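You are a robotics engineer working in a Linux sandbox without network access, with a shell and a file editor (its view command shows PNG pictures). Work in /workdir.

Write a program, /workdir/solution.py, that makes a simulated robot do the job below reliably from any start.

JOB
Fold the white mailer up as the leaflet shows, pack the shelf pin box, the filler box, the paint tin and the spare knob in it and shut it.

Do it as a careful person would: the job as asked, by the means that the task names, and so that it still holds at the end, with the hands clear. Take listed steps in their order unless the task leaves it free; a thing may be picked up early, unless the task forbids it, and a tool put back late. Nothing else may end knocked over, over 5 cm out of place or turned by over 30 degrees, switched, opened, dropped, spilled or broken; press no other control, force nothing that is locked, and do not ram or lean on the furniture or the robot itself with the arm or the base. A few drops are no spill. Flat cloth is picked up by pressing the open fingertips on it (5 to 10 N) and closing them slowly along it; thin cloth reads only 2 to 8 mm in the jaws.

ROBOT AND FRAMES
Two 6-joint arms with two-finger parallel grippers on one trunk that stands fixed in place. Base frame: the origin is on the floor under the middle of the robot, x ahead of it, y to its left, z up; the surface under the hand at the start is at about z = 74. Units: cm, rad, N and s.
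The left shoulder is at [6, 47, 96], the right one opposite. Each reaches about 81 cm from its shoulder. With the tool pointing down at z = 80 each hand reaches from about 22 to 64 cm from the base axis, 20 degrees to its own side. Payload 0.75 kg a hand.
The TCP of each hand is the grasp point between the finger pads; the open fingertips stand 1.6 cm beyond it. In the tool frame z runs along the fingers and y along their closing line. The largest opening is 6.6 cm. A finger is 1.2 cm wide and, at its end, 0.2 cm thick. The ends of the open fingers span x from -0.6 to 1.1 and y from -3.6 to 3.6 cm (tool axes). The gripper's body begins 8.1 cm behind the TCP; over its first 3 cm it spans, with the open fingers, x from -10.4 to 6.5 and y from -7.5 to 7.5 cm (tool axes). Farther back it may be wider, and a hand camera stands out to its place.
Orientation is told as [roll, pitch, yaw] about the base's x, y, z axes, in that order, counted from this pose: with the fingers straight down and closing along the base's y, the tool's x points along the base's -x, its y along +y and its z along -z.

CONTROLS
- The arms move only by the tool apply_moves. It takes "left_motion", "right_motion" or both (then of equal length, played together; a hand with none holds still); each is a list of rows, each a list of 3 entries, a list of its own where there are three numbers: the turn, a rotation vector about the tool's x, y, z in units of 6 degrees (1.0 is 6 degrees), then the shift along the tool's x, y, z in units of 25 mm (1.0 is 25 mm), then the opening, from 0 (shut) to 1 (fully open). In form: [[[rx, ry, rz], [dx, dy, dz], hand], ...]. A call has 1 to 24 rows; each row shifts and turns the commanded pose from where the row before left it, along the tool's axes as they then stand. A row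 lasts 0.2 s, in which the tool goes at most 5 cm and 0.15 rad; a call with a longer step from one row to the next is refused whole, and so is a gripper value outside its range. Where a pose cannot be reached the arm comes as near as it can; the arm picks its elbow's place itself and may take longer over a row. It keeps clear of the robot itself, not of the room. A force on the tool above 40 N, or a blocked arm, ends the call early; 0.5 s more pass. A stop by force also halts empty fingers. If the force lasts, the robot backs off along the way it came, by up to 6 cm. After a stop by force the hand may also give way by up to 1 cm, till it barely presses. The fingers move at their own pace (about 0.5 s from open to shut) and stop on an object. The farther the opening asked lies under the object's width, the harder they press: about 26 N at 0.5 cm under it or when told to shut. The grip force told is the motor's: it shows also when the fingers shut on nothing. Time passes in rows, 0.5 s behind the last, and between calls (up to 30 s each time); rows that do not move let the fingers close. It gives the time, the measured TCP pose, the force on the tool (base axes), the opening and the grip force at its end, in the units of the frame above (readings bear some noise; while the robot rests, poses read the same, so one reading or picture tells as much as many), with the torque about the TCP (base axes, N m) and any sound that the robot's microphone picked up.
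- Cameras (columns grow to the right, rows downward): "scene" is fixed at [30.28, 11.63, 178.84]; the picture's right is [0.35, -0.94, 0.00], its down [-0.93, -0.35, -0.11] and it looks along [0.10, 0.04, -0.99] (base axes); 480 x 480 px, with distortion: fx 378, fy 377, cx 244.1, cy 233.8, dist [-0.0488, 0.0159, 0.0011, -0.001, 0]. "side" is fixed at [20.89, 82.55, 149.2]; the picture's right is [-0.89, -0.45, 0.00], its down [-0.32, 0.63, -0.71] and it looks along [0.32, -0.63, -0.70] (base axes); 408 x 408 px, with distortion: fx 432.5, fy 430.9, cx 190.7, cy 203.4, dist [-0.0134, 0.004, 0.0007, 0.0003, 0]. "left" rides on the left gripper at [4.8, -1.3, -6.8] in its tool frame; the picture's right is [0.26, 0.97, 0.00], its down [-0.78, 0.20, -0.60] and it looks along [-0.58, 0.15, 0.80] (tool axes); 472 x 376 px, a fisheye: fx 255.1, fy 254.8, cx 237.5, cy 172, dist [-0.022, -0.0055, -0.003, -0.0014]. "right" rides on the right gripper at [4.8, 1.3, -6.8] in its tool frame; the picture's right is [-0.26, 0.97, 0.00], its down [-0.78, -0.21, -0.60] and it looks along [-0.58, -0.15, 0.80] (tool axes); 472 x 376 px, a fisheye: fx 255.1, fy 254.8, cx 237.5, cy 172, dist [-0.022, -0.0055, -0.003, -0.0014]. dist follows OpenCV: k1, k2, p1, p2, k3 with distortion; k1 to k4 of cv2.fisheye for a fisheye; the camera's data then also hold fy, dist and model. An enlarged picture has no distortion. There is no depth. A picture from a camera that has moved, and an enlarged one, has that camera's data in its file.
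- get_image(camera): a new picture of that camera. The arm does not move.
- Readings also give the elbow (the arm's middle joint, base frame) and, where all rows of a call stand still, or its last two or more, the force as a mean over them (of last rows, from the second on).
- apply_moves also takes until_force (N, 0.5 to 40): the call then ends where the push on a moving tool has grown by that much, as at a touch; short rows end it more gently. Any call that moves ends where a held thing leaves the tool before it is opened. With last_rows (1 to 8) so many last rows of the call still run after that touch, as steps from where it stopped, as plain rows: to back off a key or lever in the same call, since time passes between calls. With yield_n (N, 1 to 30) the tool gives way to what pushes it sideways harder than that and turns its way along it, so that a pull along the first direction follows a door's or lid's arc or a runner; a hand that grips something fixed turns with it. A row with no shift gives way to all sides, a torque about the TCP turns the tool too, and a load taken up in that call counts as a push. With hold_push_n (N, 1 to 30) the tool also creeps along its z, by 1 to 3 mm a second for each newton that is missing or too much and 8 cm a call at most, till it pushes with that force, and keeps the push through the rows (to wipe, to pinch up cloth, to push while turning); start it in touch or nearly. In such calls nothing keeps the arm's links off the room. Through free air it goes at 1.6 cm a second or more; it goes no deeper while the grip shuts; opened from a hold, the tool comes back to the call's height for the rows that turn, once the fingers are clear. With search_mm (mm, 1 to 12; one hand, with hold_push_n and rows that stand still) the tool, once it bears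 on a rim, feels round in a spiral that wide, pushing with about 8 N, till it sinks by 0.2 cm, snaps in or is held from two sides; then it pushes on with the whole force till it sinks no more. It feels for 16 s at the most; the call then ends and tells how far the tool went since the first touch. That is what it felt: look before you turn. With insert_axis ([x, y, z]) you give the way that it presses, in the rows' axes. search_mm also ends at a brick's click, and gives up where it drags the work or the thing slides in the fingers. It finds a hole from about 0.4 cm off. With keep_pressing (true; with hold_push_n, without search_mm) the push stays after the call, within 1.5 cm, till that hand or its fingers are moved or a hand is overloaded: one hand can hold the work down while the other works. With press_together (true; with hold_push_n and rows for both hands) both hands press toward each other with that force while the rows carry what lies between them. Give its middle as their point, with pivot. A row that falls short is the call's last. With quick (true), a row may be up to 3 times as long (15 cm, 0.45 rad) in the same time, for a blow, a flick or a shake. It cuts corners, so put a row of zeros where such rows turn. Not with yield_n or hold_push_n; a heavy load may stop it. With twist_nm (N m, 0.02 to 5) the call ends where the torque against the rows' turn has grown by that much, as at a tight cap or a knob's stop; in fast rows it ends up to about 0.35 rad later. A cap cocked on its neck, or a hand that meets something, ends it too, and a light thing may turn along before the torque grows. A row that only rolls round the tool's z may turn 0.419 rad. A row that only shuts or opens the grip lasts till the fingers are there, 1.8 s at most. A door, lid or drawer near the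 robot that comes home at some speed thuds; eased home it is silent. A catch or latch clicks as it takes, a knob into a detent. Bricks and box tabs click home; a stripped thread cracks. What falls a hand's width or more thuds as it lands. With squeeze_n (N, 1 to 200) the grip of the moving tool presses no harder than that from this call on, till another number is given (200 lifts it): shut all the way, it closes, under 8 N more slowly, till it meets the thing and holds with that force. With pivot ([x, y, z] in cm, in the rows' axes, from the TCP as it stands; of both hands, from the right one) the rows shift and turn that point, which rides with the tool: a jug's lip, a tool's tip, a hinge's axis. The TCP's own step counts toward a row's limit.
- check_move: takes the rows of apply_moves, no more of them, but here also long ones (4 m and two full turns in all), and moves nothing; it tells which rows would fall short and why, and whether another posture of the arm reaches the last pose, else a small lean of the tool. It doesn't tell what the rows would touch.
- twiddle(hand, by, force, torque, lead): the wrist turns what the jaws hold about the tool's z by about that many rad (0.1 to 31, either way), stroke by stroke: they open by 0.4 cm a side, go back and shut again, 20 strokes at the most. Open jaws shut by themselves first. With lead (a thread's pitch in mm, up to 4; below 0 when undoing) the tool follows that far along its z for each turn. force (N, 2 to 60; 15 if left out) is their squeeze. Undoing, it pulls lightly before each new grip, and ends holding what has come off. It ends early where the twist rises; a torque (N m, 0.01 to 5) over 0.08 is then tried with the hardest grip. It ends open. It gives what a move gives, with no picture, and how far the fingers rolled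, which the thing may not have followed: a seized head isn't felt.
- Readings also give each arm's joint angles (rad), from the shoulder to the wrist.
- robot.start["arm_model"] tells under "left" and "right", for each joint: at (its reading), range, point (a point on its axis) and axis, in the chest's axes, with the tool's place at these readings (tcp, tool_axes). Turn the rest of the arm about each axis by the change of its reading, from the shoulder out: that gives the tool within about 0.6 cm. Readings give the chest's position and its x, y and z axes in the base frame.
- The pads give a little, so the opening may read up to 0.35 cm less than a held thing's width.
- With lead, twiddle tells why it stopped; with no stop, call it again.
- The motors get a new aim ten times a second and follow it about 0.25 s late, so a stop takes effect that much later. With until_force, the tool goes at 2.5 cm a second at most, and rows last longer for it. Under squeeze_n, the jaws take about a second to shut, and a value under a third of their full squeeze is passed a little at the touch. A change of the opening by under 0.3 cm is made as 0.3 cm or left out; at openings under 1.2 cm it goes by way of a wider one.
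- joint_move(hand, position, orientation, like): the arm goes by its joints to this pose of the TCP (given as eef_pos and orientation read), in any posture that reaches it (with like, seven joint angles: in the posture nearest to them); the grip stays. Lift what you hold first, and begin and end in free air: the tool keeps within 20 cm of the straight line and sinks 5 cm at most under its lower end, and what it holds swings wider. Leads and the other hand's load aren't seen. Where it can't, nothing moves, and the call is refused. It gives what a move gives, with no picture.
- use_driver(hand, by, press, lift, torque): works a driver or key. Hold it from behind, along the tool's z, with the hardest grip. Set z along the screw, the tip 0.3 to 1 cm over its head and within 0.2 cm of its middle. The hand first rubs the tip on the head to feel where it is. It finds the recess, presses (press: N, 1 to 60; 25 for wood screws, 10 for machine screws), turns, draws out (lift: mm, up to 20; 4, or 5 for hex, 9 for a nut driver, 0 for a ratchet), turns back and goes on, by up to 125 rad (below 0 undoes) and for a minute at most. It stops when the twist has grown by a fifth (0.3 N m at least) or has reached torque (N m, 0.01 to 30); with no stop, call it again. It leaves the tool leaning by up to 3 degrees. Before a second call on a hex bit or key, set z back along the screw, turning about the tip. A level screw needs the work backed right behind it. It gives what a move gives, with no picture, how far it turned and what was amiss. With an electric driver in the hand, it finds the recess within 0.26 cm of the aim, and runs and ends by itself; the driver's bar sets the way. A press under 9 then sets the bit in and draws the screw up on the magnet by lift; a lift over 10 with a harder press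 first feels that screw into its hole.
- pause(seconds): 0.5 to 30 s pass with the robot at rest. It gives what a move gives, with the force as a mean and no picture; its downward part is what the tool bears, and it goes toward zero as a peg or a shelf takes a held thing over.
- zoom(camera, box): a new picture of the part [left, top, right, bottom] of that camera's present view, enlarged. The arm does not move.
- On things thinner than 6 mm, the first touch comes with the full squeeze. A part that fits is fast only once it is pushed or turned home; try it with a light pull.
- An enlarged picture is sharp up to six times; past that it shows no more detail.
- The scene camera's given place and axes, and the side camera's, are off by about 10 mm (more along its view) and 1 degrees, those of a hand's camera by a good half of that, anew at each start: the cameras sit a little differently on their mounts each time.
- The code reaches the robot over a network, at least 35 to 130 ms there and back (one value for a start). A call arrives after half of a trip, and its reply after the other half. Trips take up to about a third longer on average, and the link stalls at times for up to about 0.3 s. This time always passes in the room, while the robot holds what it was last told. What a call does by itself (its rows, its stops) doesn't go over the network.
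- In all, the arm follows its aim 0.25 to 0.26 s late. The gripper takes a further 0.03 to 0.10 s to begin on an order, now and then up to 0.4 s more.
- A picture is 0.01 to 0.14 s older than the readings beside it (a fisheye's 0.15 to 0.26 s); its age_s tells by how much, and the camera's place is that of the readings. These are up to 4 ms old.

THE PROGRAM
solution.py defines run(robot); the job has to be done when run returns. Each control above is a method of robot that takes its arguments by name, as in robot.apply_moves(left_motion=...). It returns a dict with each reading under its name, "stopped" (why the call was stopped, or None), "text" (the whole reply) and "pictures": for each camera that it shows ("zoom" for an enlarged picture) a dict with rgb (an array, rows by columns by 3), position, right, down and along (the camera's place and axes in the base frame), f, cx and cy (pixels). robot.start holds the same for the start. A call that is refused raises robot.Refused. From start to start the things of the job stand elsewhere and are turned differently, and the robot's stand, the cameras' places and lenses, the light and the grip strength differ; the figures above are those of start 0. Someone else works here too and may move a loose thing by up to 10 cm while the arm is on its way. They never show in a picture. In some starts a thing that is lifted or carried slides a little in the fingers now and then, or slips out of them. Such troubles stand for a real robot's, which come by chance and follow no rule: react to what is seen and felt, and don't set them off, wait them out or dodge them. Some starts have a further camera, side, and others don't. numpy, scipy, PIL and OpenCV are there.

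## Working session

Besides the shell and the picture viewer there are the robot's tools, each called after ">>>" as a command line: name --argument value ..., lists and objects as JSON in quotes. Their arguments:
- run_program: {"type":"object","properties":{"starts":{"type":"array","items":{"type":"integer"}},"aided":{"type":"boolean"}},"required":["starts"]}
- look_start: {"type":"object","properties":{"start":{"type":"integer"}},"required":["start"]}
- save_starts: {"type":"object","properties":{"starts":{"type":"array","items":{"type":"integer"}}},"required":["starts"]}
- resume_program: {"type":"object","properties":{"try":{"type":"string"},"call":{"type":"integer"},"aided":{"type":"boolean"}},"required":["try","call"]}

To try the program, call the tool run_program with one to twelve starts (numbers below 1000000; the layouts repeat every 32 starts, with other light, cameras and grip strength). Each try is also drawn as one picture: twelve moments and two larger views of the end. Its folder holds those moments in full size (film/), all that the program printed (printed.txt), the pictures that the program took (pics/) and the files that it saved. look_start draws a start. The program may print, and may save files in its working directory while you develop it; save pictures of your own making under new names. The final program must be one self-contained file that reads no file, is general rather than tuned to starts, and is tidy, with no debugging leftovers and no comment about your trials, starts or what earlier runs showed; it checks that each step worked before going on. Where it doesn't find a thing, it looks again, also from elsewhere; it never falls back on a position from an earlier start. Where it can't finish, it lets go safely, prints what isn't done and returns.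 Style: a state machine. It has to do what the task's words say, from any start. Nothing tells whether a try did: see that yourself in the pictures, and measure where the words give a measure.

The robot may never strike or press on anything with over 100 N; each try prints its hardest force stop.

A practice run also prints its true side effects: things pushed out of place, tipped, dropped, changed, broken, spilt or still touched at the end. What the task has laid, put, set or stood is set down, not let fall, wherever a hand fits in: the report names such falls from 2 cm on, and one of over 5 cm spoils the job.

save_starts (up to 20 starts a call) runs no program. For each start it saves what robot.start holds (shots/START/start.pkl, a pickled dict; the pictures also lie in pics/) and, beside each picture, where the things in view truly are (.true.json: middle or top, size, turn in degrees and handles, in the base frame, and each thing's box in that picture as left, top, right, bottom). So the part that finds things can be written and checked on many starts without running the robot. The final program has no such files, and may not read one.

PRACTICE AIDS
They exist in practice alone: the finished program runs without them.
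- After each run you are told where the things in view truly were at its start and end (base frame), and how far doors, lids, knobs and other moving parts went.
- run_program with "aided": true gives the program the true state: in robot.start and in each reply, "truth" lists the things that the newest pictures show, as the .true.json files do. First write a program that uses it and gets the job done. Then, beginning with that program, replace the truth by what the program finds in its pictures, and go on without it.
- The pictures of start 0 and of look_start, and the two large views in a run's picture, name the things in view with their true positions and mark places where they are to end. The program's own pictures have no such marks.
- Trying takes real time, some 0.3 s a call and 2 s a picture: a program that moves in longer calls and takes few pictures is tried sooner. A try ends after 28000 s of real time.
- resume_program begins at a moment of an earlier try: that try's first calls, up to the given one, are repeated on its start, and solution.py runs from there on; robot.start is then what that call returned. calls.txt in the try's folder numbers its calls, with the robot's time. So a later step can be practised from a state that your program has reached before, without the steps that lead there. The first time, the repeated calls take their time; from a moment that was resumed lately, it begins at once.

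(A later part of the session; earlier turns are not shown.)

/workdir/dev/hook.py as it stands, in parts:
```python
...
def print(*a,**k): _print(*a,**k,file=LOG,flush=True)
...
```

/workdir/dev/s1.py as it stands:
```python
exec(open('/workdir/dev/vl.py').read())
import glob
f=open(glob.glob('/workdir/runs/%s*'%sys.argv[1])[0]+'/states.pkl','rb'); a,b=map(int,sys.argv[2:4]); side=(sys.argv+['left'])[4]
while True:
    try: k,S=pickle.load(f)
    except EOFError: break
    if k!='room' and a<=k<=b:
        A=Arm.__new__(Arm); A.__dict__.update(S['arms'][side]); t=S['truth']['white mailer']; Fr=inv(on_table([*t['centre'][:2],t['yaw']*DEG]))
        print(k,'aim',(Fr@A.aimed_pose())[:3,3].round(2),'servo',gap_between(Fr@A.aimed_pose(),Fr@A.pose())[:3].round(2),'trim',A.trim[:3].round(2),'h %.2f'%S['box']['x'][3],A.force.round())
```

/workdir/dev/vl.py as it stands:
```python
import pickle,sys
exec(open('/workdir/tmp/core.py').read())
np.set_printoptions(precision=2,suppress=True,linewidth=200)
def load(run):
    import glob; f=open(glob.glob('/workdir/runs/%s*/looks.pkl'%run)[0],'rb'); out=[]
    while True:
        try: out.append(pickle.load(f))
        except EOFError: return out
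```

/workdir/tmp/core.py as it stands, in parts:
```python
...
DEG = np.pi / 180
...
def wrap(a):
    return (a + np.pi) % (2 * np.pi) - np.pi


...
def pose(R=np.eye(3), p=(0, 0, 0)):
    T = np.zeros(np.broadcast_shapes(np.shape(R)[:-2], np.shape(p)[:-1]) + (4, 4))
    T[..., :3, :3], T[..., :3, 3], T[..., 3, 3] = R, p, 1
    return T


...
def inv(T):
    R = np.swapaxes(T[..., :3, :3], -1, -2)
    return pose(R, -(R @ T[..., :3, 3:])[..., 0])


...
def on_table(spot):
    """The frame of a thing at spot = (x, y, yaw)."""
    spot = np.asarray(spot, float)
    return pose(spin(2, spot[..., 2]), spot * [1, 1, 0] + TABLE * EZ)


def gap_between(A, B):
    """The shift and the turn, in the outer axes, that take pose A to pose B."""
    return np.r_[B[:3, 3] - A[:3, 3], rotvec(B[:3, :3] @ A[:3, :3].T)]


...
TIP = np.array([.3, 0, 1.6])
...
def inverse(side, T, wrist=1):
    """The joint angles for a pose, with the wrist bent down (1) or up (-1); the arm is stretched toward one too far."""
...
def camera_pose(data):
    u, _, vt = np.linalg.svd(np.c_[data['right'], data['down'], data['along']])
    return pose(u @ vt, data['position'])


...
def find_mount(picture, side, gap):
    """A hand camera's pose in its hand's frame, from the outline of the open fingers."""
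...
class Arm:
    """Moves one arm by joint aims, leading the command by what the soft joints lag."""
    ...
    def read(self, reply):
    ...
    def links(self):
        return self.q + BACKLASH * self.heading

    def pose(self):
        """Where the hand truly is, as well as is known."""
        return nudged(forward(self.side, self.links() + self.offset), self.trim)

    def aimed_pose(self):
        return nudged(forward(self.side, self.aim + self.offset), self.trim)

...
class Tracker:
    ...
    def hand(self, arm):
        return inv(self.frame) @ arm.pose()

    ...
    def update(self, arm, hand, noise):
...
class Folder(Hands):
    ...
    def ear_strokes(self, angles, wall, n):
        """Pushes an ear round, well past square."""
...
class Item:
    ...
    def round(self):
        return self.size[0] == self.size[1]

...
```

```bash
cd /workdir && cat > dev/s2.py <<'E'
exec(open('/workdir/dev/vl.py').read())
import glob
def states(d):
    f=open(d+'/states.pkl','rb')
    while True:
        try: k,S=pickle.load(f)
        except EOFError: return
        if k!='room': yield k,S
if __name__=='__main__':
  for d in sorted(glob.glob('/workdir/runs/%s*'%sys.argv[1])):
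    ns={int(x) for x in re.findall(sys.argv[2]+r'@(\d+)',open(d+'/log.txt').read())}; side=sys.argv[3]
    for k,S in states(d):
        if k in ns:
            ns.remove(k)
            A=Arm.__new__(Arm); A.__dict__.update(S['arms'][side]); t=S['truth']['white mailer']; Fr=inv(on_table([*t['centre'][:2],t['yaw']*DEG])); T=Fr@A.pose()
            print(d[-3:],k,'at',T[:3,3].round(1),'lean %.0f tilt %.1f'%(np.arccos(-T[2,2])/DEG,T[2,1]/DEG),'servo',gap_between(Fr@A.aimed_pose(),T)[:3].round(1),'dq',(wrap(A.links()-A.aim)/DEG).round(1),'cmd',(wrap(A.q-inverse(side,A.command,A.wrist))/DEG).round(1),A.force.round())
E
OMP_NUM_THREADS=1 python dev/s2.py 058 held right
```

```text
t14 183 at [18.9  0.5  0.7] lean 32 tilt -0.3 servo [0.  0.  0.3] dq [-0.1  0.2 -1.5 -1.2  2.4  0.1] cmd [ 0.1 -1.2 -1.2  0.8  0.8  0.6] [ -6. -10.  19.]
t14 210 at [18.9  0.5  0.8] lean 32 tilt -0.4 servo [ 0.2 -0.   0.4] dq [-0.  -0.5 -0.2 -0.8  1.2 -0.5] cmd [ 0.2 -1.7 -0.5  0.7  0.7  0.7] [-1. -4. 18.]
t14 263 at [18.7  1.6  0.4] lean 32 tilt 0.0 servo [0.1 0.9 0. ] dq [-0.7 -0.3  0.   0.3  1.7 -0.4] cmd [-0.1 -1.3 -0.7  0.8  0.3 -0.8] [-4. -8. 19.]
t14 291 at [-19.7  -1.1   0.5] lean 32 tilt -0.5 servo [-0.6 -0.7  0.1] dq [-0.6 -0.5  0.3 -1.5  1.   0.7] cmd [-0.1 -1.4 -0.6  0.7  0.4  0.8] [ -5. -10.  20.]
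t21 172 at [18.6  0.4  1.1] lean 32 tilt -1.1 servo [-0.1 -0.2  0.7] dq [ 0.3 -0.7 -0.5 -2.2  1.2  0.5] cmd [ 0.4 -1.5 -1.4  0.2  0.7  1.6] [ -7. -10.  22.]
t21 215 at [18.5  0.5  1.2] lean 20 tilt -0.1 servo [-0.1 -0.1  0.9] dq [ 0.1 -0.5 -0.9  0.3  1.7 -0.5] cmd [ 0.2 -1.9 -0.1 -0.2  0.1 -0.5] [ -7. -13.  23.]
t21 243 at [-19.   -1.    1.2] lean 20 tilt -0.3 servo [-0.2 -0.5  0.9] dq [-0.4 -1.   0.1 -0.6  0.9  0.2] cmd [ 0.1 -1.8 -0.5  1.1  0.4  0.3] [-6. -9. 23.]
rt3 167 at [-18.9   0.5   0.6] lean 31 tilt -0.1 servo [-0.4 -0.   0.1] dq [-0.2 -0.1 -0.7 -2.3  2.2  0.9] cmd [-0.2 -1.1 -0.5 -0.2  0.7  1.3] [ -7. -11.  19.]
rt3 192 at [-18.6   0.9   0.7] lean 19 tilt 0.1 servo [-0.3  0.3  0.2] dq [ 0.1 -0.5  0.2  0.6  1.1 -0.6] cmd [ 0.3 -1.6 -0.3 -0.   0.3 -0.8] [ -6. -10.  20.]
rt3 223 at [19.   0.3  0.6] lean 31 tilt -0.0 servo [0.5 0.5 0.1] dq [-0.6 -0.3 -0.2  0.2  2.1 -0.9] cmd [-0.5 -1.3 -0.3  0.3  0.  -0.6] [ -5. -12.  21.]
rt3 250 at [18.7  0.2  0.7] lean 32 tilt -0.2 servo [0.5 0.3 0.2] dq [-0.3 -0.7  0.7 -0.4  1.2  0.1] cmd [-0.1 -1.5 -0.4 -0.5  0.   0.8] [-4. -6. 20.]
rt3 315 at [5.7 1.2 5.8] lean 70 tilt -3.6 servo [ 0.4  0.9 -0.3] dq [-0.7 -0.4 -0.6 -3.2 -2.6  0.7] cmd [-0.9 -2.3 -1.1  1.5  0.8  1.2] [-2. -4. 23.]
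rt3 341 at [5.7 0.7 6.1] lean 70 tilt -2.4 servo [ 0.3  1.1 -0. ] dq [-0.8 -0.6 -0.6 -3.  -2.7  0.5] cmd [-1.2 -2.4 -1.3  1.2  0.9  1.5] [-1. -5. 24.]
rt3 370 at [5.5 0.3 6. ] lean 70 tilt -2.4 servo [ 0.2  0.5 -0.1] dq [-0.3 -0.6 -0.5 -3.2 -2.7  0.5] cmd [-0.7 -2.6 -0.8  1.   1.1  1.6] [-3. -6. 25.]
rt3 401 at [5.7 0.  6. ] lean 70 tilt -2.1 servo [ 0.2  0.5 -0.1] dq [-0.5 -0.5 -0.6 -3.9 -2.1  0.7] cmd [-0.6 -2.5 -0.7  1.9  1.3  0.8] [-3. -6. 26.]
rt3 453 at [-5.3 -0.6  6. ] lean 57 tilt -2.8 servo [0.1 0.  0.7] dq [ 0.1 -0.9 -0.5 -3.3 -0.5  0.2] cmd [ 0.5 -2.7 -1.   2.4  1.6  1.1] [-5. -3. 27.]
rt8 173 at [-18.2   0.1   1. ] lean 33 tilt -0.1 servo [-0.1 -0.4  0.5] dq [-0.3 -0.1 -0.9 -0.7  1.5  0.5] cmd [ 0.2 -1.8 -0.3  0.1  0.1  0.5] [-10. -14.  22.]
rt8 213 at [18.4  0.4  0.6] lean 32 tilt -0.4 servo [0.1 0.6 0.1] dq [-0.5  0.5 -1.7 -1.2  2.3  0.4] cmd [ 0.1 -1.5 -0.1  0.5  0.1  0. ] [ -8. -12.  19.]
rt8 274 at [4.6 1.3 6.5] lean 70 tilt -3.8 servo [0.2 0.8 0.4] dq [-0.5 -1.3  0.1 -2.4 -2.8  0.3] cmd [-1.  -3.1 -0.6  0.7  1.7  0.5] [ -4. -11.  26.]
rt8 301 at [ 4.7 -0.5  6.6] lean 71 tilt -0.2 servo [-0.1  0.5  0.6] dq [-0.3 -1.  -0.4 -2.5 -2.4  1.1] cmd [-0.5 -3.1 -0.9  1.2  1.7  1.1] [ -4. -10.  29.]
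rt8 328 at [4.8 0.1 6.5] lean 70 tilt -2.2 servo [-0.1  0.7  0.5] dq [-0.3 -1.  -0.7 -2.9 -3.4  0.4] cmd [-0.9 -3.  -1.3 -0.4  1.2  1.4] [ -4. -11.  28.]
rt8 357 at [5.1 0.  6.4] lean 70 tilt -2.4 servo [0.1 0.2 0.4] dq [-0.  -1.3  0.  -2.9 -2.9  0.8] cmd [-0.4 -2.8 -0.9  1.   1.5  0.7] [ -4. -11.  28.]
rt8 385 at [4.7 0.1 6.6] lean 70 tilt -2.1 servo [-0.1  0.2  0.6] dq [ 0.  -1.2 -0.5 -2.9 -3.2  1.5] cmd [-0.3 -2.9 -1.1  0.6  1.4  1.8] [ -6. -13.  28.]
```

```bash
cd /workdir && ls runs/058_start21/pics | head -5; ls runs/058_start21/pics | grep -c zoom; cat > dev/pk.py <<'E'
# usage: pk.py RUN_startS n1 n2 ... : pictures taken at these calls side by side
import sys,glob,cv2,numpy as np,re
d='/workdir/runs/'+sys.argv[1]
calls=[l.split() for l in open(d+'/calls.txt') if re.match(r' *\d+ ',l)]
fs=sorted(glob.glob(d+'/pics/*.png'),key=lambda f:int(f.split('/')[-1].split('_')[0]))
print(len(fs),[f.split('/')[-1] for f in fs[:12]],[c[0] for c in calls if c[3] in('zoom','get_image')][:12])
E
python dev/pk.py 058_start21
```

```text
000_left.json
000_left.png
000_right.json
000_right.png
000_scene.json
40
99 ['000_scene.png', '000_left.png', '000_right.png', '000_side.png', '003_left.png', '006_right.png', '007_scene.png', '011_left.png', '013_left.png', '018_left.png', '022_left.png', '028_left.png'] ['3', '6', '7', '10', '12', '16', '20', '24', '26', '28', '32', '36']
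```

```bash
cd /workdir && cat > dev/pk.py <<'E'
# usage: pk.py RUN_startS[:n1,n2,...] ... [size]: pictures taken at these calls side by side -> tmp/pk.png
import sys,glob,cv2,numpy as np,re
ims=[]; size=int(sys.argv[-1]) if sys.argv[-1].isdigit() else 400
for a in sys.argv[1:]:
    if a.isdigit(): continue
    r,ns=a.split(':'); d='/workdir/runs/'+r.replace('_','_start')
    calls=[l.split() for l in open(d+'/calls.txt') if re.match(r' *\d+ ',l)]
    fs=[f for f in sorted(glob.glob(d+'/pics/*.png'),key=lambda f:int(f.split('/')[-1].split('_')[0])) if '/000_' not in f]
    num=[int(c[0]) for c in calls if c[3] in('zoom','get_image')][-len(fs):]
    for n in map(int,ns.split(',')):
        i=int(np.argmin([abs(k-n) for k in num])); im=cv2.imread(fs[i]); im=cv2.resize(im,(size,size*im.shape[0]//im.shape[1]),interpolation=cv2.INTER_AREA); im=np.vstack([im,np.zeros((size-im.shape[0],size,3),np.uint8)])
        cv2.putText(im,'%s %d'%(r,num[i]),(3,14),0,.5,(0,0,255),1); ims.append(im)
w=min(len(ims),1200//size); ims+=[ims[0]*0]*(-len(ims)%w)
cv2.imwrite('/workdir/tmp/pk.png',np.vstack([np.hstack(ims[i:i+w]) for i in range(0,len(ims),w)]))
E
python dev/pk.py 058_21:172,215,243,256 058_8:274,285
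```

```text
(no output)
```

View /workdir/tmp/pk.png

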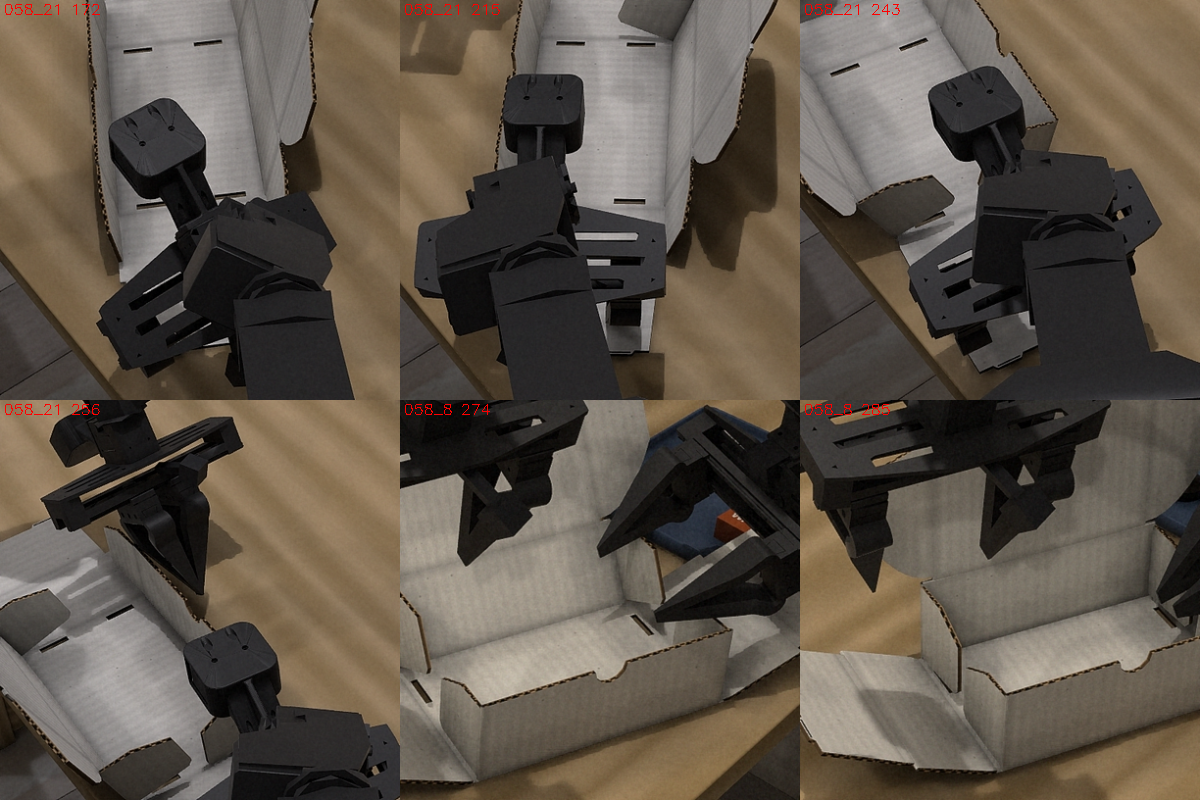

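```bash
cd /workdir && cat src/30_vision.py
```

```text
# ---------------------------------------------------------------- pictures

def lens(picture, points):
    """The pixels of points given in the camera's axes."""
    x, y, z = np.moveaxis(points, -1, 0)
    model, k = picture.get('model'), picture.get('dist')
    if model == 'fisheye':
        r = np.hypot(x, y) + 1e-9
        t = np.minimum(np.arctan2(r, z), 1.45)
        scale = t * np.polyval([k[3], k[2], k[1], k[0], 1], t * t) / r
        u, v = x * scale, y * scale
    else:
        u, v = x / np.maximum(z, 1e-3), y / np.maximum(z, 1e-3)
        if k is not None:
            r2 = np.minimum(u * u + v * v, 2)
            scale = np.polyval([k[4], k[1], k[0], 1], r2)
            u, v = (u * scale + 2 * k[2] * u * v + k[3] * (r2 + 2 * u * u),
                    v * scale + k[2] * (r2 + 2 * v * v) + 2 * k[3] * u * v)
    return np.stack([picture['cx'] + picture['f'] * u, picture['cy'] + picture.get('fy', picture['f']) * v], -1)


def camera_pose(data):
    u, _, vt = np.linalg.svd(np.c_[data['right'], data['down'], data['along']])
    return pose(u @ vt, data['position'])


def project(picture, camera, points):
    return lens(picture, (points - camera[:3, 3]) @ camera[:3, :3])


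def sample(image, pixels):
    flat = pixels.reshape(-1, 2).astype(np.float32)
    padded = np.vstack([flat, np.zeros((512 - len(flat) % 512, 2), np.float32)]).reshape(-1, 512, 2)
    values = cv2.remap(image, padded, None, cv2.INTER_LINEAR, borderMode=cv2.BORDER_REPLICATE)
    return values.reshape(-1, *image.shape[2:])[:len(flat)].reshape(*pixels.shape[:-1], *image.shape[2:])


def disc(size):
    return cv2.getStructuringElement(cv2.MORPH_ELLIPSE, (size, size))


def clear_of_robot(rgb):
    """1 where the picture shows neither the black robot nor its own border."""
    bright = rgb.max(2)
    dark = (bright < .3 * np.percentile(bright, 90)).astype(np.uint8)
    clear = 1 - cv2.dilate(cv2.morphologyEx(dark, cv2.MORPH_OPEN, disc(11)), disc(9))
    clear[:3] = clear[-3:] = clear[:, :3] = clear[:, -3:] = 0
    return clear.astype(np.float32)


def across(pixels, along, outward):
    """Unit normals of lines in the picture, pointing to the outward side."""
    n = unit((along - pixels)[:, ::-1] * [1, -1])
    return n * np.where(((outward - pixels) * n).sum(1) < 0, -1, 1)[:, None]


def strongest(change, strength, s, reach):
    """For profiles along lines, the best peak of the change near the middle: its offset and its strength."""
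    peak = (change[:, 1:-1] >= change[:, :-2]) & (change[:, 1:-1] > change[:, 2:])
    score = np.where(peak, np.minimum(strength[:, 1:-1], .35) * np.exp(-.5 * (s[1:-1] / reach) ** 2), 0)
    i, row = score.argmax(1) + 1, np.arange(len(change))
    a, b, c = change[row, i - 1], change[row, i], change[row, i + 1]
    return s[i] + .25 * np.clip((a - c) / (a - 2 * b + c - 1e-6), -1, 1), np.where(score.max(1) > 0, strength[row, i], 0)


def profiles(image, pixels, normals, reach):
    """Offsets along the normals, and the picture's values a pixel before and a pixel beyond each."""
    s = np.arange(-reach - 1.5, reach + 1.6, .5)
    values = sample(image, pixels[:, None] + s[:, None] * normals[:, None])
    return s[2:-2], values[:, :-4], values[:, 4:]


def robust_step(J, misfit, weight, scale, z):
    """A step of robust least squares for values z with a unit prior; gives the new z and its covariance."""
    step = np.zeros(len(z))
    for _ in range(3):
        w = weight / (1 + ((misfit - J @ step) / scale) ** 2) ** 2 / scale ** 2
        H = (J.T * w) @ J + np.eye(len(z))
        step = np.linalg.solve(H, (J.T * w) @ misfit - z)
    return z + step, np.linalg.inv(H)


def find_mount(picture, side, gap):
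    """A hand camera's pose in its hand's frame, from the outline of the open fingers."""
    s = 1 if side == 'left' else -1
    nominal = camera_pose(dict(position=np.array([4.8, -1.3 * s, -6.8]) - TIP, right=[.26 * s, .97, 0],
                               down=[-.78, .205 * s, -.6], along=[-.58, .15 * s, .8]))
    lines = [((-.34, 0, 0), (.34, 0, 0), (0, -1, 0)), ((-.557, .019, -.2), (-2.593, .576, -6), (-1, -1, 0)),
             ((.571, .382, -.4), (1.243, 1.714, -3.6), (1, 0, .3))]
    points, along, outward = (np.vstack(part) for part in zip(*[
        (np.linspace(a, b, 12) * [1, y, 1] + [0, y * gap / 2, 0], np.tile(np.subtract(b, a) * [1, y, 1], (12, 1)),
         np.tile(np.multiply(n, [1, y, 1]), (12, 1))) for y in (1, -1) for a, b, n in lines]))
    image = picture['rgb'].max(2).astype(np.float32)
    spread = np.r_[[.6] * 3, [.6 * DEG] * 3]

    def see(z, where=points):
        return project(picture, nudged(nominal, z * spread), where)

    z = np.zeros(6)
    normals = -across(see(z), see(z, points + .01 * along), see(z, points + .01 * outward))
    grid = np.stack(np.meshgrid(*[np.arange(-1.8, 1.81, .2)] * 3), -1).reshape(-1, 3)
    pixels = project(picture, nominal, points - grid[:, None])
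    level = np.log(cv2.GaussianBlur(image, (0, 0), 1.5) + 15)
    contrast = np.minimum(sample(level, pixels - 4 * normals) - sample(level, pixels + 4 * normals), .8)
    z[:3] = grid[contrast.sum(1).argmax()] / spread[:3]
    for reach in (8, 8, 5, 5, 3, 3):
        pixels = see(z)
        offsets, before, beyond = profiles(image, pixels, normals, reach)
        offset, strength = strongest(before - beyond, (before - beyond) / (before + 12), offsets, reach)
        J = np.stack([((see(z + e) - pixels) * normals).sum(1) / .01 for e in .01 * np.eye(6)], 1)
        z, _ = robust_step(J, offset, strength > .2, max(.6, reach / 2 - 1), z)
    return nudged(nominal, z * spread)


SIGHT = unit([0, -.25, 1])    # the way in which a hand camera sees best past its fingers


def clear_of_fingers(picture, mount):
    """1 where a hand camera sees past its open fingers."""
    clear = np.zeros(picture['rgb'].shape[:2], np.float32)
    cv2.circle(clear, (int(picture['cx']), int(picture['cy'])), int(picture['f']), 1, -1)
    clear[:5] = clear[-5:] = clear[:, :5] = clear[:, -5:] = 0
    for finger in np.split(finger_corners(OPEN), 2):
        finger = np.vstack([finger, finger[2:] - 1.5 * EZ, finger[2] * [1, .55, 1]])
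        cv2.fillConvexPoly(clear, cv2.convexHull(project(picture, mount, finger).astype(np.int32)), 0)
    return cv2.erode(clear, disc(15))


# ---------------------------------------------------------------- the mailer in a picture

def edge_points(lines):
    parts = [along_lines(lines(panel), EDGE_STEP) for panel in PANELS.values()]
    return (np.vstack([p[0] for p in parts]), np.vstack([p[1] for p in parts]),
            np.repeat(np.arange(len(parts)), [len(p[0]) for p in parts]))


def crease_line(panel):
    corners = panel.outline - panel.crease[:2]
    reach = (corners @ panel.axis[:2])[corners @ panel.out[:2] < .3]
    return [panel.crease[:2] + np.outer([reach.min(), reach.max()], panel.axis[:2])] if panel.parent else []


EDGE_STEP = .35
CUT, CUT_NORMAL, CUT_OWNER = edge_points(lambda panel: panel.cuts)
CREASE, _, CREASE_OWNER = edge_points(crease_line)
CREASE_PARENT = np.array([INDEX[PANELS[NAMES[i]].parent] for i in CREASE_OWNER])


def ray_hits(moves, eye, points):
    """Where along the rays from the eye (0) through the points (1) each panel is met; inf where it is not."""
    hits = np.full((len(NAMES), len(points)), np.inf)
    for i, panel in enumerate(PANELS.values()):
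        R, p = moves[i, :3, :3], moves[i, :3, 3]
        start, ray = (eye - p) @ R, (points - eye) @ R
        for z in (0, 2 * HALF):
            t = (z - start[2]) / (ray[:, 2] + 1e-12)
            met = within(panel.outline, start[:2] + t[:, None] * ray[:, :2]) & (t > 0)
            hits[i] = np.where(met, np.minimum(hits[i], t), hits[i])
    return hits


def edges_in_sight(moves, eye):
    """The mailer's edges as an eye sees them.

    Gives points, their lines' directions, the way across from the card's face, the panels that carry them,
    whether the dark core of a cut lies beside them, and how surely they show.
    """
    points, up = moved(moves, CUT, CUT_OWNER), moves[CUT_OWNER, :3, 2]
    out = np.einsum('nij,nj->ni', moves[CUT_OWNER, :3, :3], CUT_NORMAL)
    facing, core = dot(unit(eye - points), up), dot(unit(eye - points), out) > .2
    near, steep, core = up * HALF * np.sign(facing), abs(facing[:, 0]) > .12, core[:, 0]
    parts = [(points + near, np.cross(up, out), np.where(core[:, None], -near, out), CUT_OWNER, CUT_OWNER, core, steep | core, ~steep),
             (points - near, np.cross(up, out), near, CUT_OWNER, CUT_OWNER, core, core, core)]
    points, first, second = moved(moves, CREASE, CREASE_OWNER), moves[CREASE_PARENT, :3, 2], moves[CREASE_OWNER, :3, 2]
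    along, sight, inward = unit(np.cross(first, second)), unit(eye - points), unit(first + second)
    out = unit(np.cross(along, sight))
    out *= -np.sign(dot(out, inward))
    rim, valley = dot(sight, first) * dot(sight, second) < 0, dot(sight, first) > 0
    points += HALF * np.where(rim, out, np.where(valley, inward / np.maximum(dot(inward, first), .5), -inward))
    bent, never = dot(first, second)[:, 0] < .85, np.zeros(len(points), bool)
    parts.append((points, along, out, CREASE_PARENT, CREASE_OWNER, never, bent, never))
    points, along, out, owner, joined, core, shown, backed = map(np.concatenate, zip(*parts))
    inside = np.r_[np.zeros(2 * len(CUT), bool), ~rim[:, 0]]
    points, along, out, owner, joined, core, backed, inside = (a[shown] for a in (points, along, out, owner, joined, core, backed, inside))
    hits = ray_hits(moves, eye, points)
    hits[owner, np.arange(len(points))] = hits[joined, np.arange(len(points))] = np.inf
    over = np.isfinite(hits.min(0)) | inside
    sure = np.where(over, np.where(core, .7, .25), np.where(backed, .25, 1))
    return [a[hits.min(0) > .995] for a in (points, along, out, owner, core, sure)]


class Sight:
    """How the mailer's cuts and creases appear in a picture.

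    Its values z, each with a unit prior, are the mailer's slide and turn on the table,
    the camera's shift and its turn about a pivot, and the creases' angles.
    """

    def __init__(self, picture, clear, camera, pivot, angles, spread):
        self.picture, self.clear, self.camera, self.pivot, self.angles, self.spread = picture, clear, camera, pivot, angles, spread

    def state(self, z):
        """The move that corrects the camera's pose in the mailer's frame, and the angles."""
        x = z * self.spread
        move = pose(spin(2, x[2]), [x[0], x[1], 0]) @ pose(p=x[3:6]) @ about(self.pivot, x[6:9])
        return move, {name: self.angles[name] + d / DEG for name, d in zip(NAMES[1:], x[9:])}

    def view(self, z, flow=True):
        """The edge points in the picture: pixels, normals, weights, dark cores, and how the pixels move with z."""
        move, angles = self.state(z)
        camera, moves = move @ self.camera, placed(angles)
        edges = edges_in_sight(moves, camera[:3, 3])
        pixels = project(self.picture, camera, edges[0])
        seen = (sample(self.clear, pixels) > .99) & (unit(edges[0] - camera[:3, 3]) @ camera[:3, 2] > .15)
        pixels, points, along, out, owner, core, sure = (a[seen] for a in (pixels, *edges))
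        slope = np.stack([project(self.picture, camera, points + .01 * e) - pixels for e in np.eye(3)], -1) / .01
        along, out = np.einsum('nij,knj->kni', slope, np.array([along, out]))
        weight = np.clip(np.linalg.norm(along, axis=1) * EDGE_STEP / 4, 0, 1) * sure
        J = None
        if flow:
            pivot = apply(move, [self.pivot])[0]
            flow = [0 * points - EX, 0 * points - EY, np.cross(points, EZ)]
            flow += [0 * points - move[:3, i] for i in range(3)] + [np.cross(points - pivot, move[:3, i]) for i in range(3)]
            flow += [np.cross(moves[i, :3, :3] @ panel.axis, points - apply(moves[i], [panel.crease])) * CARRIED[i, owner, None]
                     for i, panel in enumerate(PANELS.values()) if i]
            J = np.einsum('nij,knj->nik', slope, np.array(flow)) * self.spread
        return pixels, across(pixels, pixels + along, pixels + out), weight, core, J

    def promise(self):
        """How much doubt a picture from here would leave in each value."""
        _, normals, weight, _, J = self.view(0 * self.spread)
        J = np.einsum('ni,nik->nk', normals, J)
        return np.sqrt(np.diag(np.linalg.inv((J.T * weight ** 2 / 4) @ J + np.eye(len(self.spread))))) * self.spread


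class EdgeFit(Sight):
    """Fits the mailer's cuts and creases to a picture."""

    def __init__(self, picture, *prior):
        super().__init__(picture, clear_of_robot(picture['rgb']), *prior)
        rgb = cv2.GaussianBlur(picture['rgb'].astype(np.float32), (0, 0), .6) + 6
        soft = np.log(cv2.GaussianBlur(rgb, (0, 0), 1))
        warmth, pixels = soft[..., 0] - soft[..., 2], project(picture, self.camera, card(self.angles))
        pale = np.percentile(np.r_[sample(warmth, pixels)[sample(self.clear, pixels) > .99], warmth.mean()], 30)
        pale = np.clip(1.6 - 4 * abs(warmth - pale), .4, 1).astype(np.float32)
        self.image = np.dstack([rgb[..., ::2], pale, self.clear])
        coarse = cv2.GaussianBlur(self.image, (0, 0), 2.2)
        self.coarse = np.dstack([np.log(coarse[..., 1]), 1.5 * np.log(coarse[..., 0] / coarse[..., 1]), coarse[..., 2], self.clear])

    def steps(self, pixels, normals, core, reach):
        """How far along each normal the pale card ends, and how clearly (0 to 1)."""
        offsets, before, beyond = profiles(self.image, pixels, normals, reach)
        fall = (before - beyond)[..., :2]
        change = np.where(core[:, None], fall[..., 1], np.linalg.norm(fall, axis=-1) / 1.2)
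        pale = np.maximum(before[..., 2], np.c_[before[:, :2, 2], before[:, :-2, 2]])
        strength = change / np.maximum(before[..., 1], beyond[..., 1]) * pale * (before[..., 3] * beyond[..., 3] > .99)
        offset, strength = strongest(change, strength, offsets, reach)
        return offset, np.clip((strength - .05) / .12, 0, 1)

    def guesses(self, z0):
        """The best of many random values around z0, judged by the contrast across the edges."""
        pixels, normals, weight, _, J = self.view(z0)
        if len(pixels) < 20:
            return []
        every = slice(None, None, len(pixels) // 250 + 1)
        pixels, normals, weight, J = pixels[every], normals[every], weight[every] * every.step, J[every]
        rng = np.random.default_rng(0)
        Z = rng.normal(size=(3000, len(z0))) * 1.2 - z0
        for k in range(4):
            at = pixels + np.moveaxis(J @ Z.T, -1, 0)
            inner, outer = sample(self.coarse, at - 4 * normals), sample(self.coarse, at + 4 * normals)
            contrast = np.clip(np.linalg.norm((inner - outer)[..., :2], axis=-1), 0, .5) * inner[..., 2] * inner[..., 3] * outer[..., 3]
            best = Z[np.argsort(.15 * ((Z + z0) ** 2).sum(1) - contrast @ weight)[:25]]
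            Z = np.vstack([best, np.repeat(best, 40, 0) + rng.normal(size=(1000, len(z0))) * .4 / (k + 1)])
        return [z0 + best[i] for i in (0, 10, 24)]

    def refine(self, z, reaches=(12, 8, 5, 5, 3, 3, 2, 2)):
        for reach in reaches:
            pixels, normals, weight, core, J = self.view(z)
            if len(pixels) < 20:
                return None
            offset, clarity = self.steps(pixels, normals, core, reach)
            z, covariance = robust_step(np.einsum('ni,nik->nk', normals, J), offset, weight * clarity / 4, max(.7, reach / 2.5), z)
        good = weight * clarity * np.exp(-offset ** 2)
        return dict(z=z, covariance=covariance * np.outer(self.spread, self.spread), pixels=pixels, good=good, weight=weight,
                    share=good.sum() / weight.sum(), score=good.sum() - .3 * weight.sum() - .5 * z @ z)

    def rough_score(self, z):
        pixels, normals, weight, core, _ = self.view(z, False)
        if len(pixels) < 20:
            return -np.inf
        offset, clarity = self.steps(pixels, normals, core, 4)
        return weight @ (clarity * np.exp(-offset ** 2 / 9) - .3) - .5 * z @ z

    def solve(self):
        """The best fit; each crease that is in much doubt is then tried at all its likely angles."""
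        start = np.zeros(len(self.spread))
        fits = [fit for fit in map(self.refine, [start] + self.guesses(start)) if fit]
        best = max(fits, key=lambda fit: fit['score'], default=None)
        for i in np.flatnonzero(self.spread[9:] > 5 * DEG) + 9 if best else ():
            trials = np.tile(best['z'], (int(min(6 * self.spread[i] / (3 * DEG), 45)), 1))
            trials[:, i] = np.linspace(-3, 3, len(trials))
            z = max(trials, key=self.rough_score)
            if abs(z[i] - best['z'][i]) * self.spread[i] > 3 * DEG:
                best = max([best, self.refine(z, (5, 5, 3, 2, 2)) or best], key=lambda fit: fit['score'])
        return best
```

```bash
cd /workdir && cat > dev/s3.py <<'E'
__name__='x'; exec(open('/workdir/dev/s2.py').read())
for d in sorted(glob.glob('/workdir/runs/%s*'%sys.argv[1])):
    for k,S in states(d): pass
    for side in ('left','right'):
        s = 1 if side == 'left' else -1
        nominal = camera_pose(dict(position=np.array([4.8, -1.3 * s, -6.8]) - TIP, right=[.26 * s, .97, 0],down=[-.78, .205 * s, -.6], along=[-.58, .15 * s, .8]))
        g=gap_between(nominal,S['arms'][side]['mount']); print(d[-3:],side,g[:3].round(2),(g[3:]/DEG).round(1),'offs',(S['arms'][side]['offset']/DEG).round(1))
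E
OMP_NUM_THREADS=1 python dev/s3.py 058; python dev/pk.py 058_21:6,169,240 058_14:207,260,288; for s in 3 8 14 21; do python dev/s1.py 058_start$s 1 130 left | grep -E "^($(grep -B1 miss runs/058_start$s/log.txt | grep -o 'look[0-9]*' | cut -c5- | tr '\n' '|')0) " ; done
```

```text
t14 left [ 0.43  0.13 -0.59] [ 0.6  0.4 -0.2] offs [ 0.6  0.1 -0.2 -2.4 -0.2  3.2]
t14 right [ 0.17  0.33 -0.07] [-0.4 -0.2 -0.1] offs [ 0.1 -0.4  0.3 -0.7  0.9  0.5]
t21 left [ 0.2   0.24 -0.07] [-0.2  0.  -0.2] offs [ 1.6  0.1 -0.1 -4.4 -1.1 -0.6]
t21 right [-0.89 -0.19  0.19] [ 0.5 -0.4 -1. ] offs [-0.8 -0.6  0.2 -2.4  0.8  1.6]
rt3 left [-0.66  0.3   0.05] [-0.4 -0.   0.2] offs [-1.2  0.1 -0.1  3.   0.6 -3.6]
rt3 right [-0.97  0.04  1.12] [ 0.1 -0.5 -0.5] offs [-0.4 -0.4 -0.4  1.6  2.4 -1.2]
rt8 left [0.42 0.19 0.35] [ 0.3 -0.1 -0. ] offs [ 1.6  0.1 -0.1 -1.3  2.5  0.9]
rt8 right [-0.96 -0.64  1.43] [ 0.2 -0.4 -0.2] offs [-0.1 -0.8  0.9  1.1 -3.3 -3.6]
16 aim [11.23 -7.98  0.1 ] servo [0.38 0.02 0.05] trim [-0.09 -0.09 -0.05] h -0.03 [ 0.  1. 19.]
28 aim [11.02 -8.23  0.14] servo [ 0.46 -0.03  0.04] trim [-0.06 -0.04 -0.03] h -0.02 [-3.  2. 19.]
95 aim [10.95  7.29  0.2 ] servo [ 0.19 -0.2  -0.06] trim [ 0.01 -0.03 -0.06] h -0.05 [-1. -1. 19.]
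107 aim [10.79  7.23  0.2 ] servo [ 0.16 -0.09  0.  ] trim [-0.01 -0.06 -0.07] h -0.02 [-5.  4. 14.]
17 aim [11.65  7.77  0.15] servo [ 0.4  -0.37  0.1 ] trim [ 0.04  0.09 -0.05] h -0.03 [-5.  2. 16.]
29 aim [11.55  7.7   0.07] servo [ 0.19 -0.49  0.14] trim [ 0.01  0.14 -0.06] h -0.02 [-2.  3. 20.]
42 aim [-9.62 -7.57  0.15] servo [ 0.2  -0.18  0.05] trim [-0.1  -0.07  0.  ] h -0.03 [-13.   3.  18.]
46 aim [-9.98 -7.71  0.28] servo [-0.26  0.1  -0.09] trim [0.06 0.   0.09] h -0.03 [-5. -0. 15.]
58 aim [-9.57 -7.59  0.07] servo [ 0.27 -0.24  0.1 ] trim [-0.06 -0.06  0.  ] h -0.06 [-12.   3.  18.]
62 aim [-9.89 -7.69  0.24] servo [-0.02  0.03 -0.07] trim [0.08 0.   0.08] h -0.06 [-10.   1.  15.]
16 aim [-10.58   7.82  -0.01] servo [-0.18  0.02  0.24] trim [-0.04  0.1  -0.14] h -0.02 [-4.  0. 16.]
29 aim [-10.22   7.72   0.06] servo [-0.33 -0.43  0.13] trim [-0.02  0.05 -0.08] h -0.06 [-5. -2. 20.]
42 aim [-10.42  -7.7    0.15] servo [-0.36 -0.25  0.02] trim [-0.07  0.04 -0.02] h -0.06 [-3.  1. 19.]
54 aim [-10.36  -7.75   0.15] servo [-0.41 -0.2   0.1 ] trim [-0.04  0.05 -0.02] h -0.05 [-2.  1. 23.]
66 aim [-10.33  -7.83   0.15] servo [-0.32 -0.29  0.08] trim [-0.03  0.05  0.03] h -0.06 [-2.  1. 20.]
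16 aim [-10.66  -8.13  -0.03] servo [-0.36 -0.54  0.28] trim [-0.26  0.21 -0.24] h 0.02 [-7.  3. 24.]
20 aim [-9.93 -7.63  0.31] servo [ 0.01 -0.08  0.01] trim [-0.11  0.1  -0.15] h 0.05 [ 1.  0. 21.]
32 aim [-9.87 -7.86  0.2 ] servo [-0.4  -0.17  0.12] trim [-0.05  0.05 -0.09] h 0.04 [-1.  0. 22.]
85 aim [-9.74  8.86 -0.08] servo [-0.12  0.06  0.28] trim [ 0.18 -0.17 -0.02] h -0.11 [-8.  6. 18.]
97 aim [-9.82  8.23  0.09] servo [ 0.11 -0.37  0.03] trim [ 0.08 -0.02 -0.05] h -0.11 [-7.  3. 19.]
```

View /workdir/tmp/pk.png

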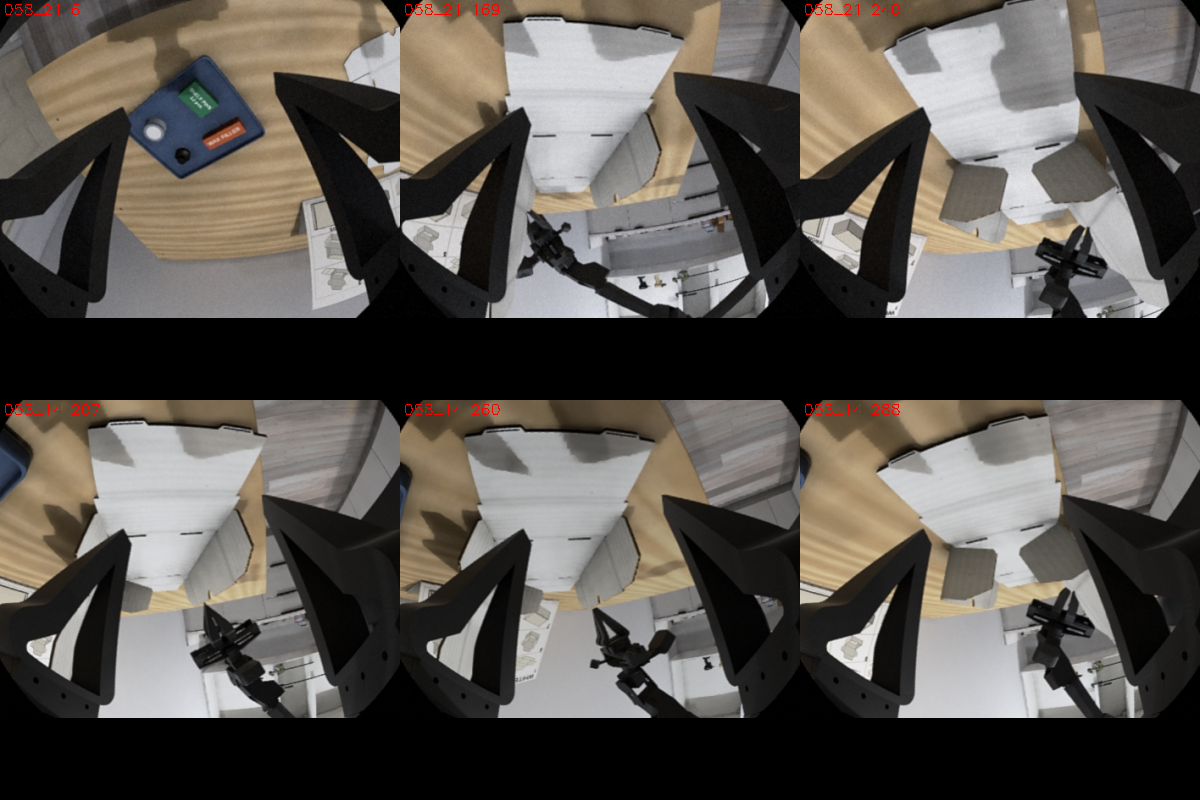

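```bash
cd /workdir && cat > dev/s4.py <<'E'
__name__='x'; exec(open('/workdir/dev/s2.py').read())
def looks(d):
    f=open(d+'/looks.pkl','rb')
    while True:
        try: yield pickle.load(f)
        except EOFError: return
if len(sys.argv)>1 and sys.argv[0].endswith('s4.py'):
  for d in sorted(glob.glob('/workdir/runs/%s*'%sys.argv[1])):
    SS=dict(states(d))
    for side in ('left','right'):
        G=[]
        for L in looks(d):
            S=SS.get(L['n'])
            if S and L['side']==side and S['arms'][side]['gap']>6.5 and len(G)<6:
                G.append(gap_between(S['arms'][side]['mount'],find_mount(L['picture'],side,S['arms'][side]['gap'])))
        G=np.array(G)/[1,1,1,DEG,DEG,DEG]; print(d[-3:],side,len(G),np.median(G,0).round(2),G.std(0).round(2))
E
OMP_NUM_THREADS=1 python dev/s4.py 058
```

```text
t14 left 6 [-0.    0.   -0.01  0.05  0.02 -0.01] [0.   0.01 0.01 0.04 0.02 0.04]
t14 right 4 [-0.   -0.01 -0.   -0.02  0.06 -0.03] [0.   0.   0.01 0.02 0.02 0.01]
t21 left 6 [ 0.01  0.01 -0.01  0.01 -0.05  0.03] [0.06 0.06 0.13 0.06 0.03 0.24]
t21 right 3 [-0.    0.    0.   -0.   -0.02  0.02] [0.   0.   0.   0.02 0.01 0.01]
rt3 left 6 [ 0.01  0.02 -0.01  0.09 -0.01  0.07] [0.   0.01 0.01 0.04 0.02 0.02]
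rt3 right 6 [-0.    0.02  0.    0.09 -0.03  0.09] [0.   0.   0.   0.04 0.03 0.02]
rt8 left 6 [-0.    0.01 -0.01  0.07  0.02  0.03] [0.01 0.01 0.02 0.03 0.03 0.03]
rt8 right 6 [ 0.    0.01 -0.    0.02 -0.02  0.03] [0.   0.   0.01 0.02 0.02 0.01]
```

```bash
cd /workdir && cat dev/r.sh; cat dev/rs.py 2>/dev/null; cat dev/fake.py | head -70; cat dev/ed.py
```

```text
# usage: r.sh EXP RUN n [lines] ; needs "BASE=" in that run's solution.py if it was itself resumed
cd /workdir; cat src/[1-8]*.py > tmp/core.py; python dev/state.py $2 $3 > tmp/st.py; cat tmp/core.py dev/hook.py tmp/st.py dev/$1.py > solution.py; python dev/fake.py 29 2>&1 | tail -8; tail -${4:-12} tmp/log.txt | cut -c1-200
"""kinematic stand-in, only to catch python errors before a real try"""
import sys,pickle,json,runpy,os,numpy as np
sys.path.insert(0,'/workdir/dev')
import lib0 as L
class Fake:
    class Refused(Exception): pass
    fake=True; pried=22
    def __init__(s,n):
        s.start=pickle.load(open(f'/workdir/shots/{n}/start.pkl','rb')); T={}
        for c in ('scene','side','left','right'):
            for t in json.load(open(f'/workdir/shots/{n}/pics/000_{c}.true.json'))['things']: T[t['name']]=t
        t=T['white mailer']; s.home=np.array([*t['centre'][:2],t['yaw']*L.D])
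        for t in T.values():
            if 'now' in t: t['now']=json.loads(os.environ.get('NOW','{}')).get(t['name'][13:],0)
            if t['name']=='white mailer' and 'AT' in os.environ: a=json.loads(os.environ['AT']); t['centre']=a[:2]+[74.1]; t['yaw']=a[2]
        s.start['truth']=list(T.values()); s.st=dict(s.start); s.st['pictures']={}
        s.p={h:np.array(s.start[h+'_eef_pos']) for h in('left','right')}; s.R={h:L.rpy(s.start[h+'_orientation']) for h in s.p}; s.n=0
    def out(s):
        s.n+=1
        for h in s.p:
            s.st[h+'_eef_pos']=list(s.p[h]); s.st[h+'_orientation']=list(L.to_rpy(s.R[h])); q=L.ik(h,s.p[h],s.R[h])
            if q is None: print('FAKE unreachable',h,s.p[h])
            elif s.st[h+'_joint angles'][5]>0 and (q[4]>2.19 or q[4]<.08 or abs(q[3])>3.05 or abs(q[5])>3.05 or q[2]>3.1): print('FAKE limit',h,q)
        return dict(s.st)
    def apply_moves(s,**k):
        for h in s.p:
            rows=k.get(h+'_motion') or []
            assert len(rows)<=24
            for r,d,g in rows:
                assert np.linalg.norm(d)<=2 and np.linalg.norm(r)*6*L.D<=.15 and 0<=g<=1,(r,d,g)
                s.p[h]=s.p[h]+s.R[h]@d*2.5; s.R[h]=s.R[h]@L.rv(np.array(r)*6*L.D); s.st[h+'_opening']=max(.2,g*6.59); s.st['time']+=.2
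        return s.out()
    def joint_move(s,hand,position,orientation,like=None): s.st[hand+'_joint angles']=like; s.p[hand]=np.array(position); s.R[hand]=L.rpy(orientation); return s.out()
    def check_move(s,**k): return {"text":"ok","stopped":None}
    def pause(s,seconds): return s.out()
    def get_image(s,camera): return {'pictures':{camera:s.start['pictures'][camera]},'stopped':None}
    def zoom(s,camera,box): return {'pictures':{'zoom':s.start['pictures'][camera]},'stopped':None}
os.makedirs(os.environ.get('WD','/workdir/tmp'),exist_ok=True); os.chdir(os.environ.get('WD','/workdir/tmp')); f=Fake(int(sys.argv[1])); runpy.run_path('/workdir/solution.py')['run'](f); print('FAKE ok',f.n,'calls',f.st['time'])
def sub(f,a,b,c=1):
    f='/workdir/'+f; s=open(f).read(); assert a in s,(f,a); open(f,'w').write(s.replace(a,b,c))
def cut(f,a,b,new):
    f='/workdir/'+f; s=open(f).read(); i=s.index(a); j=s.index(b,i) if b else len(s); open(f,'w').write(s[:i]+new+s[j:])
K,M,V,A,R,P,H,F,HK='src/10_kin.py src/20_model.py src/30_vision.py src/40_arm.py src/45_room.py src/50_plan.py src/60_hands.py src/70_fold.py dev/hook.py'.split()
PK='src/75_pack.py'; LD='src/78_lid.py'; J='src/80_job.py'
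```

```bash
cd /workdir && cat > dev/t1.py <<'E'
exec(open('/workdir/dev/off.py').read())
for run,n,sd in(('058_start21',253,'R'),('058_start14',211,'L'),('058_start14',264,'L'),('058_start3',193,'R'),('058_start3',262,'L'),('058_start21',216,'L'),('058_start8',186,'R')):
    j=load(run,n); h=j.box.hand(j.left)
    S=j.ear_strokes(j.box.angles,'front',sd); i=np.argmin([np.linalg.norm(gap_between(s.poses[0],h)[3:]) for s in S]); s=S[i]
    print(run,n,'way',i,'hand',h[:3,3].round(1),'d',(gap_between(s.poses[0],h)/[1,1,1,DEG,DEG,DEG]).round(1),'q',j.left.q.round(2))
    if n in(253,211): print(s.poses[:8,:3,3].round(1).tolist())
E
OMP_NUM_THREADS=1 python dev/t1.py | grep -v ^spot; python dev/pk.py 058_21:253,259 058_14:211,214,227,268
```

```text
058_start21 253 way 0 hand [12.  -9.6  5.3] d [-0.2 -0.2  0.3 -0.4  0.7 -1.2] q [-0.33  0.84  1.15  0.03  1.51 -0.1 ]
[[12.2, -9.4, 5.0], [12.2, -8.0, 1.3], [12.2, -7.2, 1.6], [12.3, -6.6, 1.8], [12.4, -5.9, 2.0], [12.3, -5.2, 2.2], [12.1, -4.7, 2.3], [11.9, -4.1, 2.4]]
058_start14 211 way 1 hand [-13.5  -8.8   5.2] d [ 0.2  0.1 -0.   0.  -0.3 -0.1] q [ 0.16  0.31  2.24  2.31 -0.7  -0.29]
[[-13.6, -8.8, 5.2], [-12.3, -7.3, 1.7], [-12.2, -6.4, 1.9], [-12.3, -5.7, 2.0], [-12.2, -5.1, 2.1], [-12.1, -4.4, 2.2], [-11.9, -4.0, 2.2], [-11.6, -3.5, 2.3]]
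058_start14 264 way 0 hand [-12.3  -8.1   5.8] d [ 0.1  0.4  0.2  0.7  0.1 -0.4] q [-0.06  0.48  1.82 -0.42  0.66 -1.98]
058_start3 193 way 0 hand [12.1 -8.5  5.4] d [-0.2  0.  -0.1  0.  -0.1 -0.5] q [-0.25  0.76  1.29 -0.09  1.43 -0.05]
058_start3 262 way 2 hand [-13.9  -9.6   4.5] d [-0.1  0.1  0.1 -0.4  0.   0.1] q [ 0.41  0.29  2.5  -1.33  0.71  0.3 ]
058_start21 216 way 0 hand [-12.2  -7.5   5.5] d [ 0.2  0.7 -0.1 -0.2 -0.1 -0.2] q [-0.2   0.43  1.93 -0.32  0.55 -2.22]
058_start8 186 way 0 hand [12.2 -8.6  5.6] d [0.  0.4 0.3 0.3 0.3 0.7] q [-0.18  0.76  1.3  -0.03  1.39 -0.16]
```

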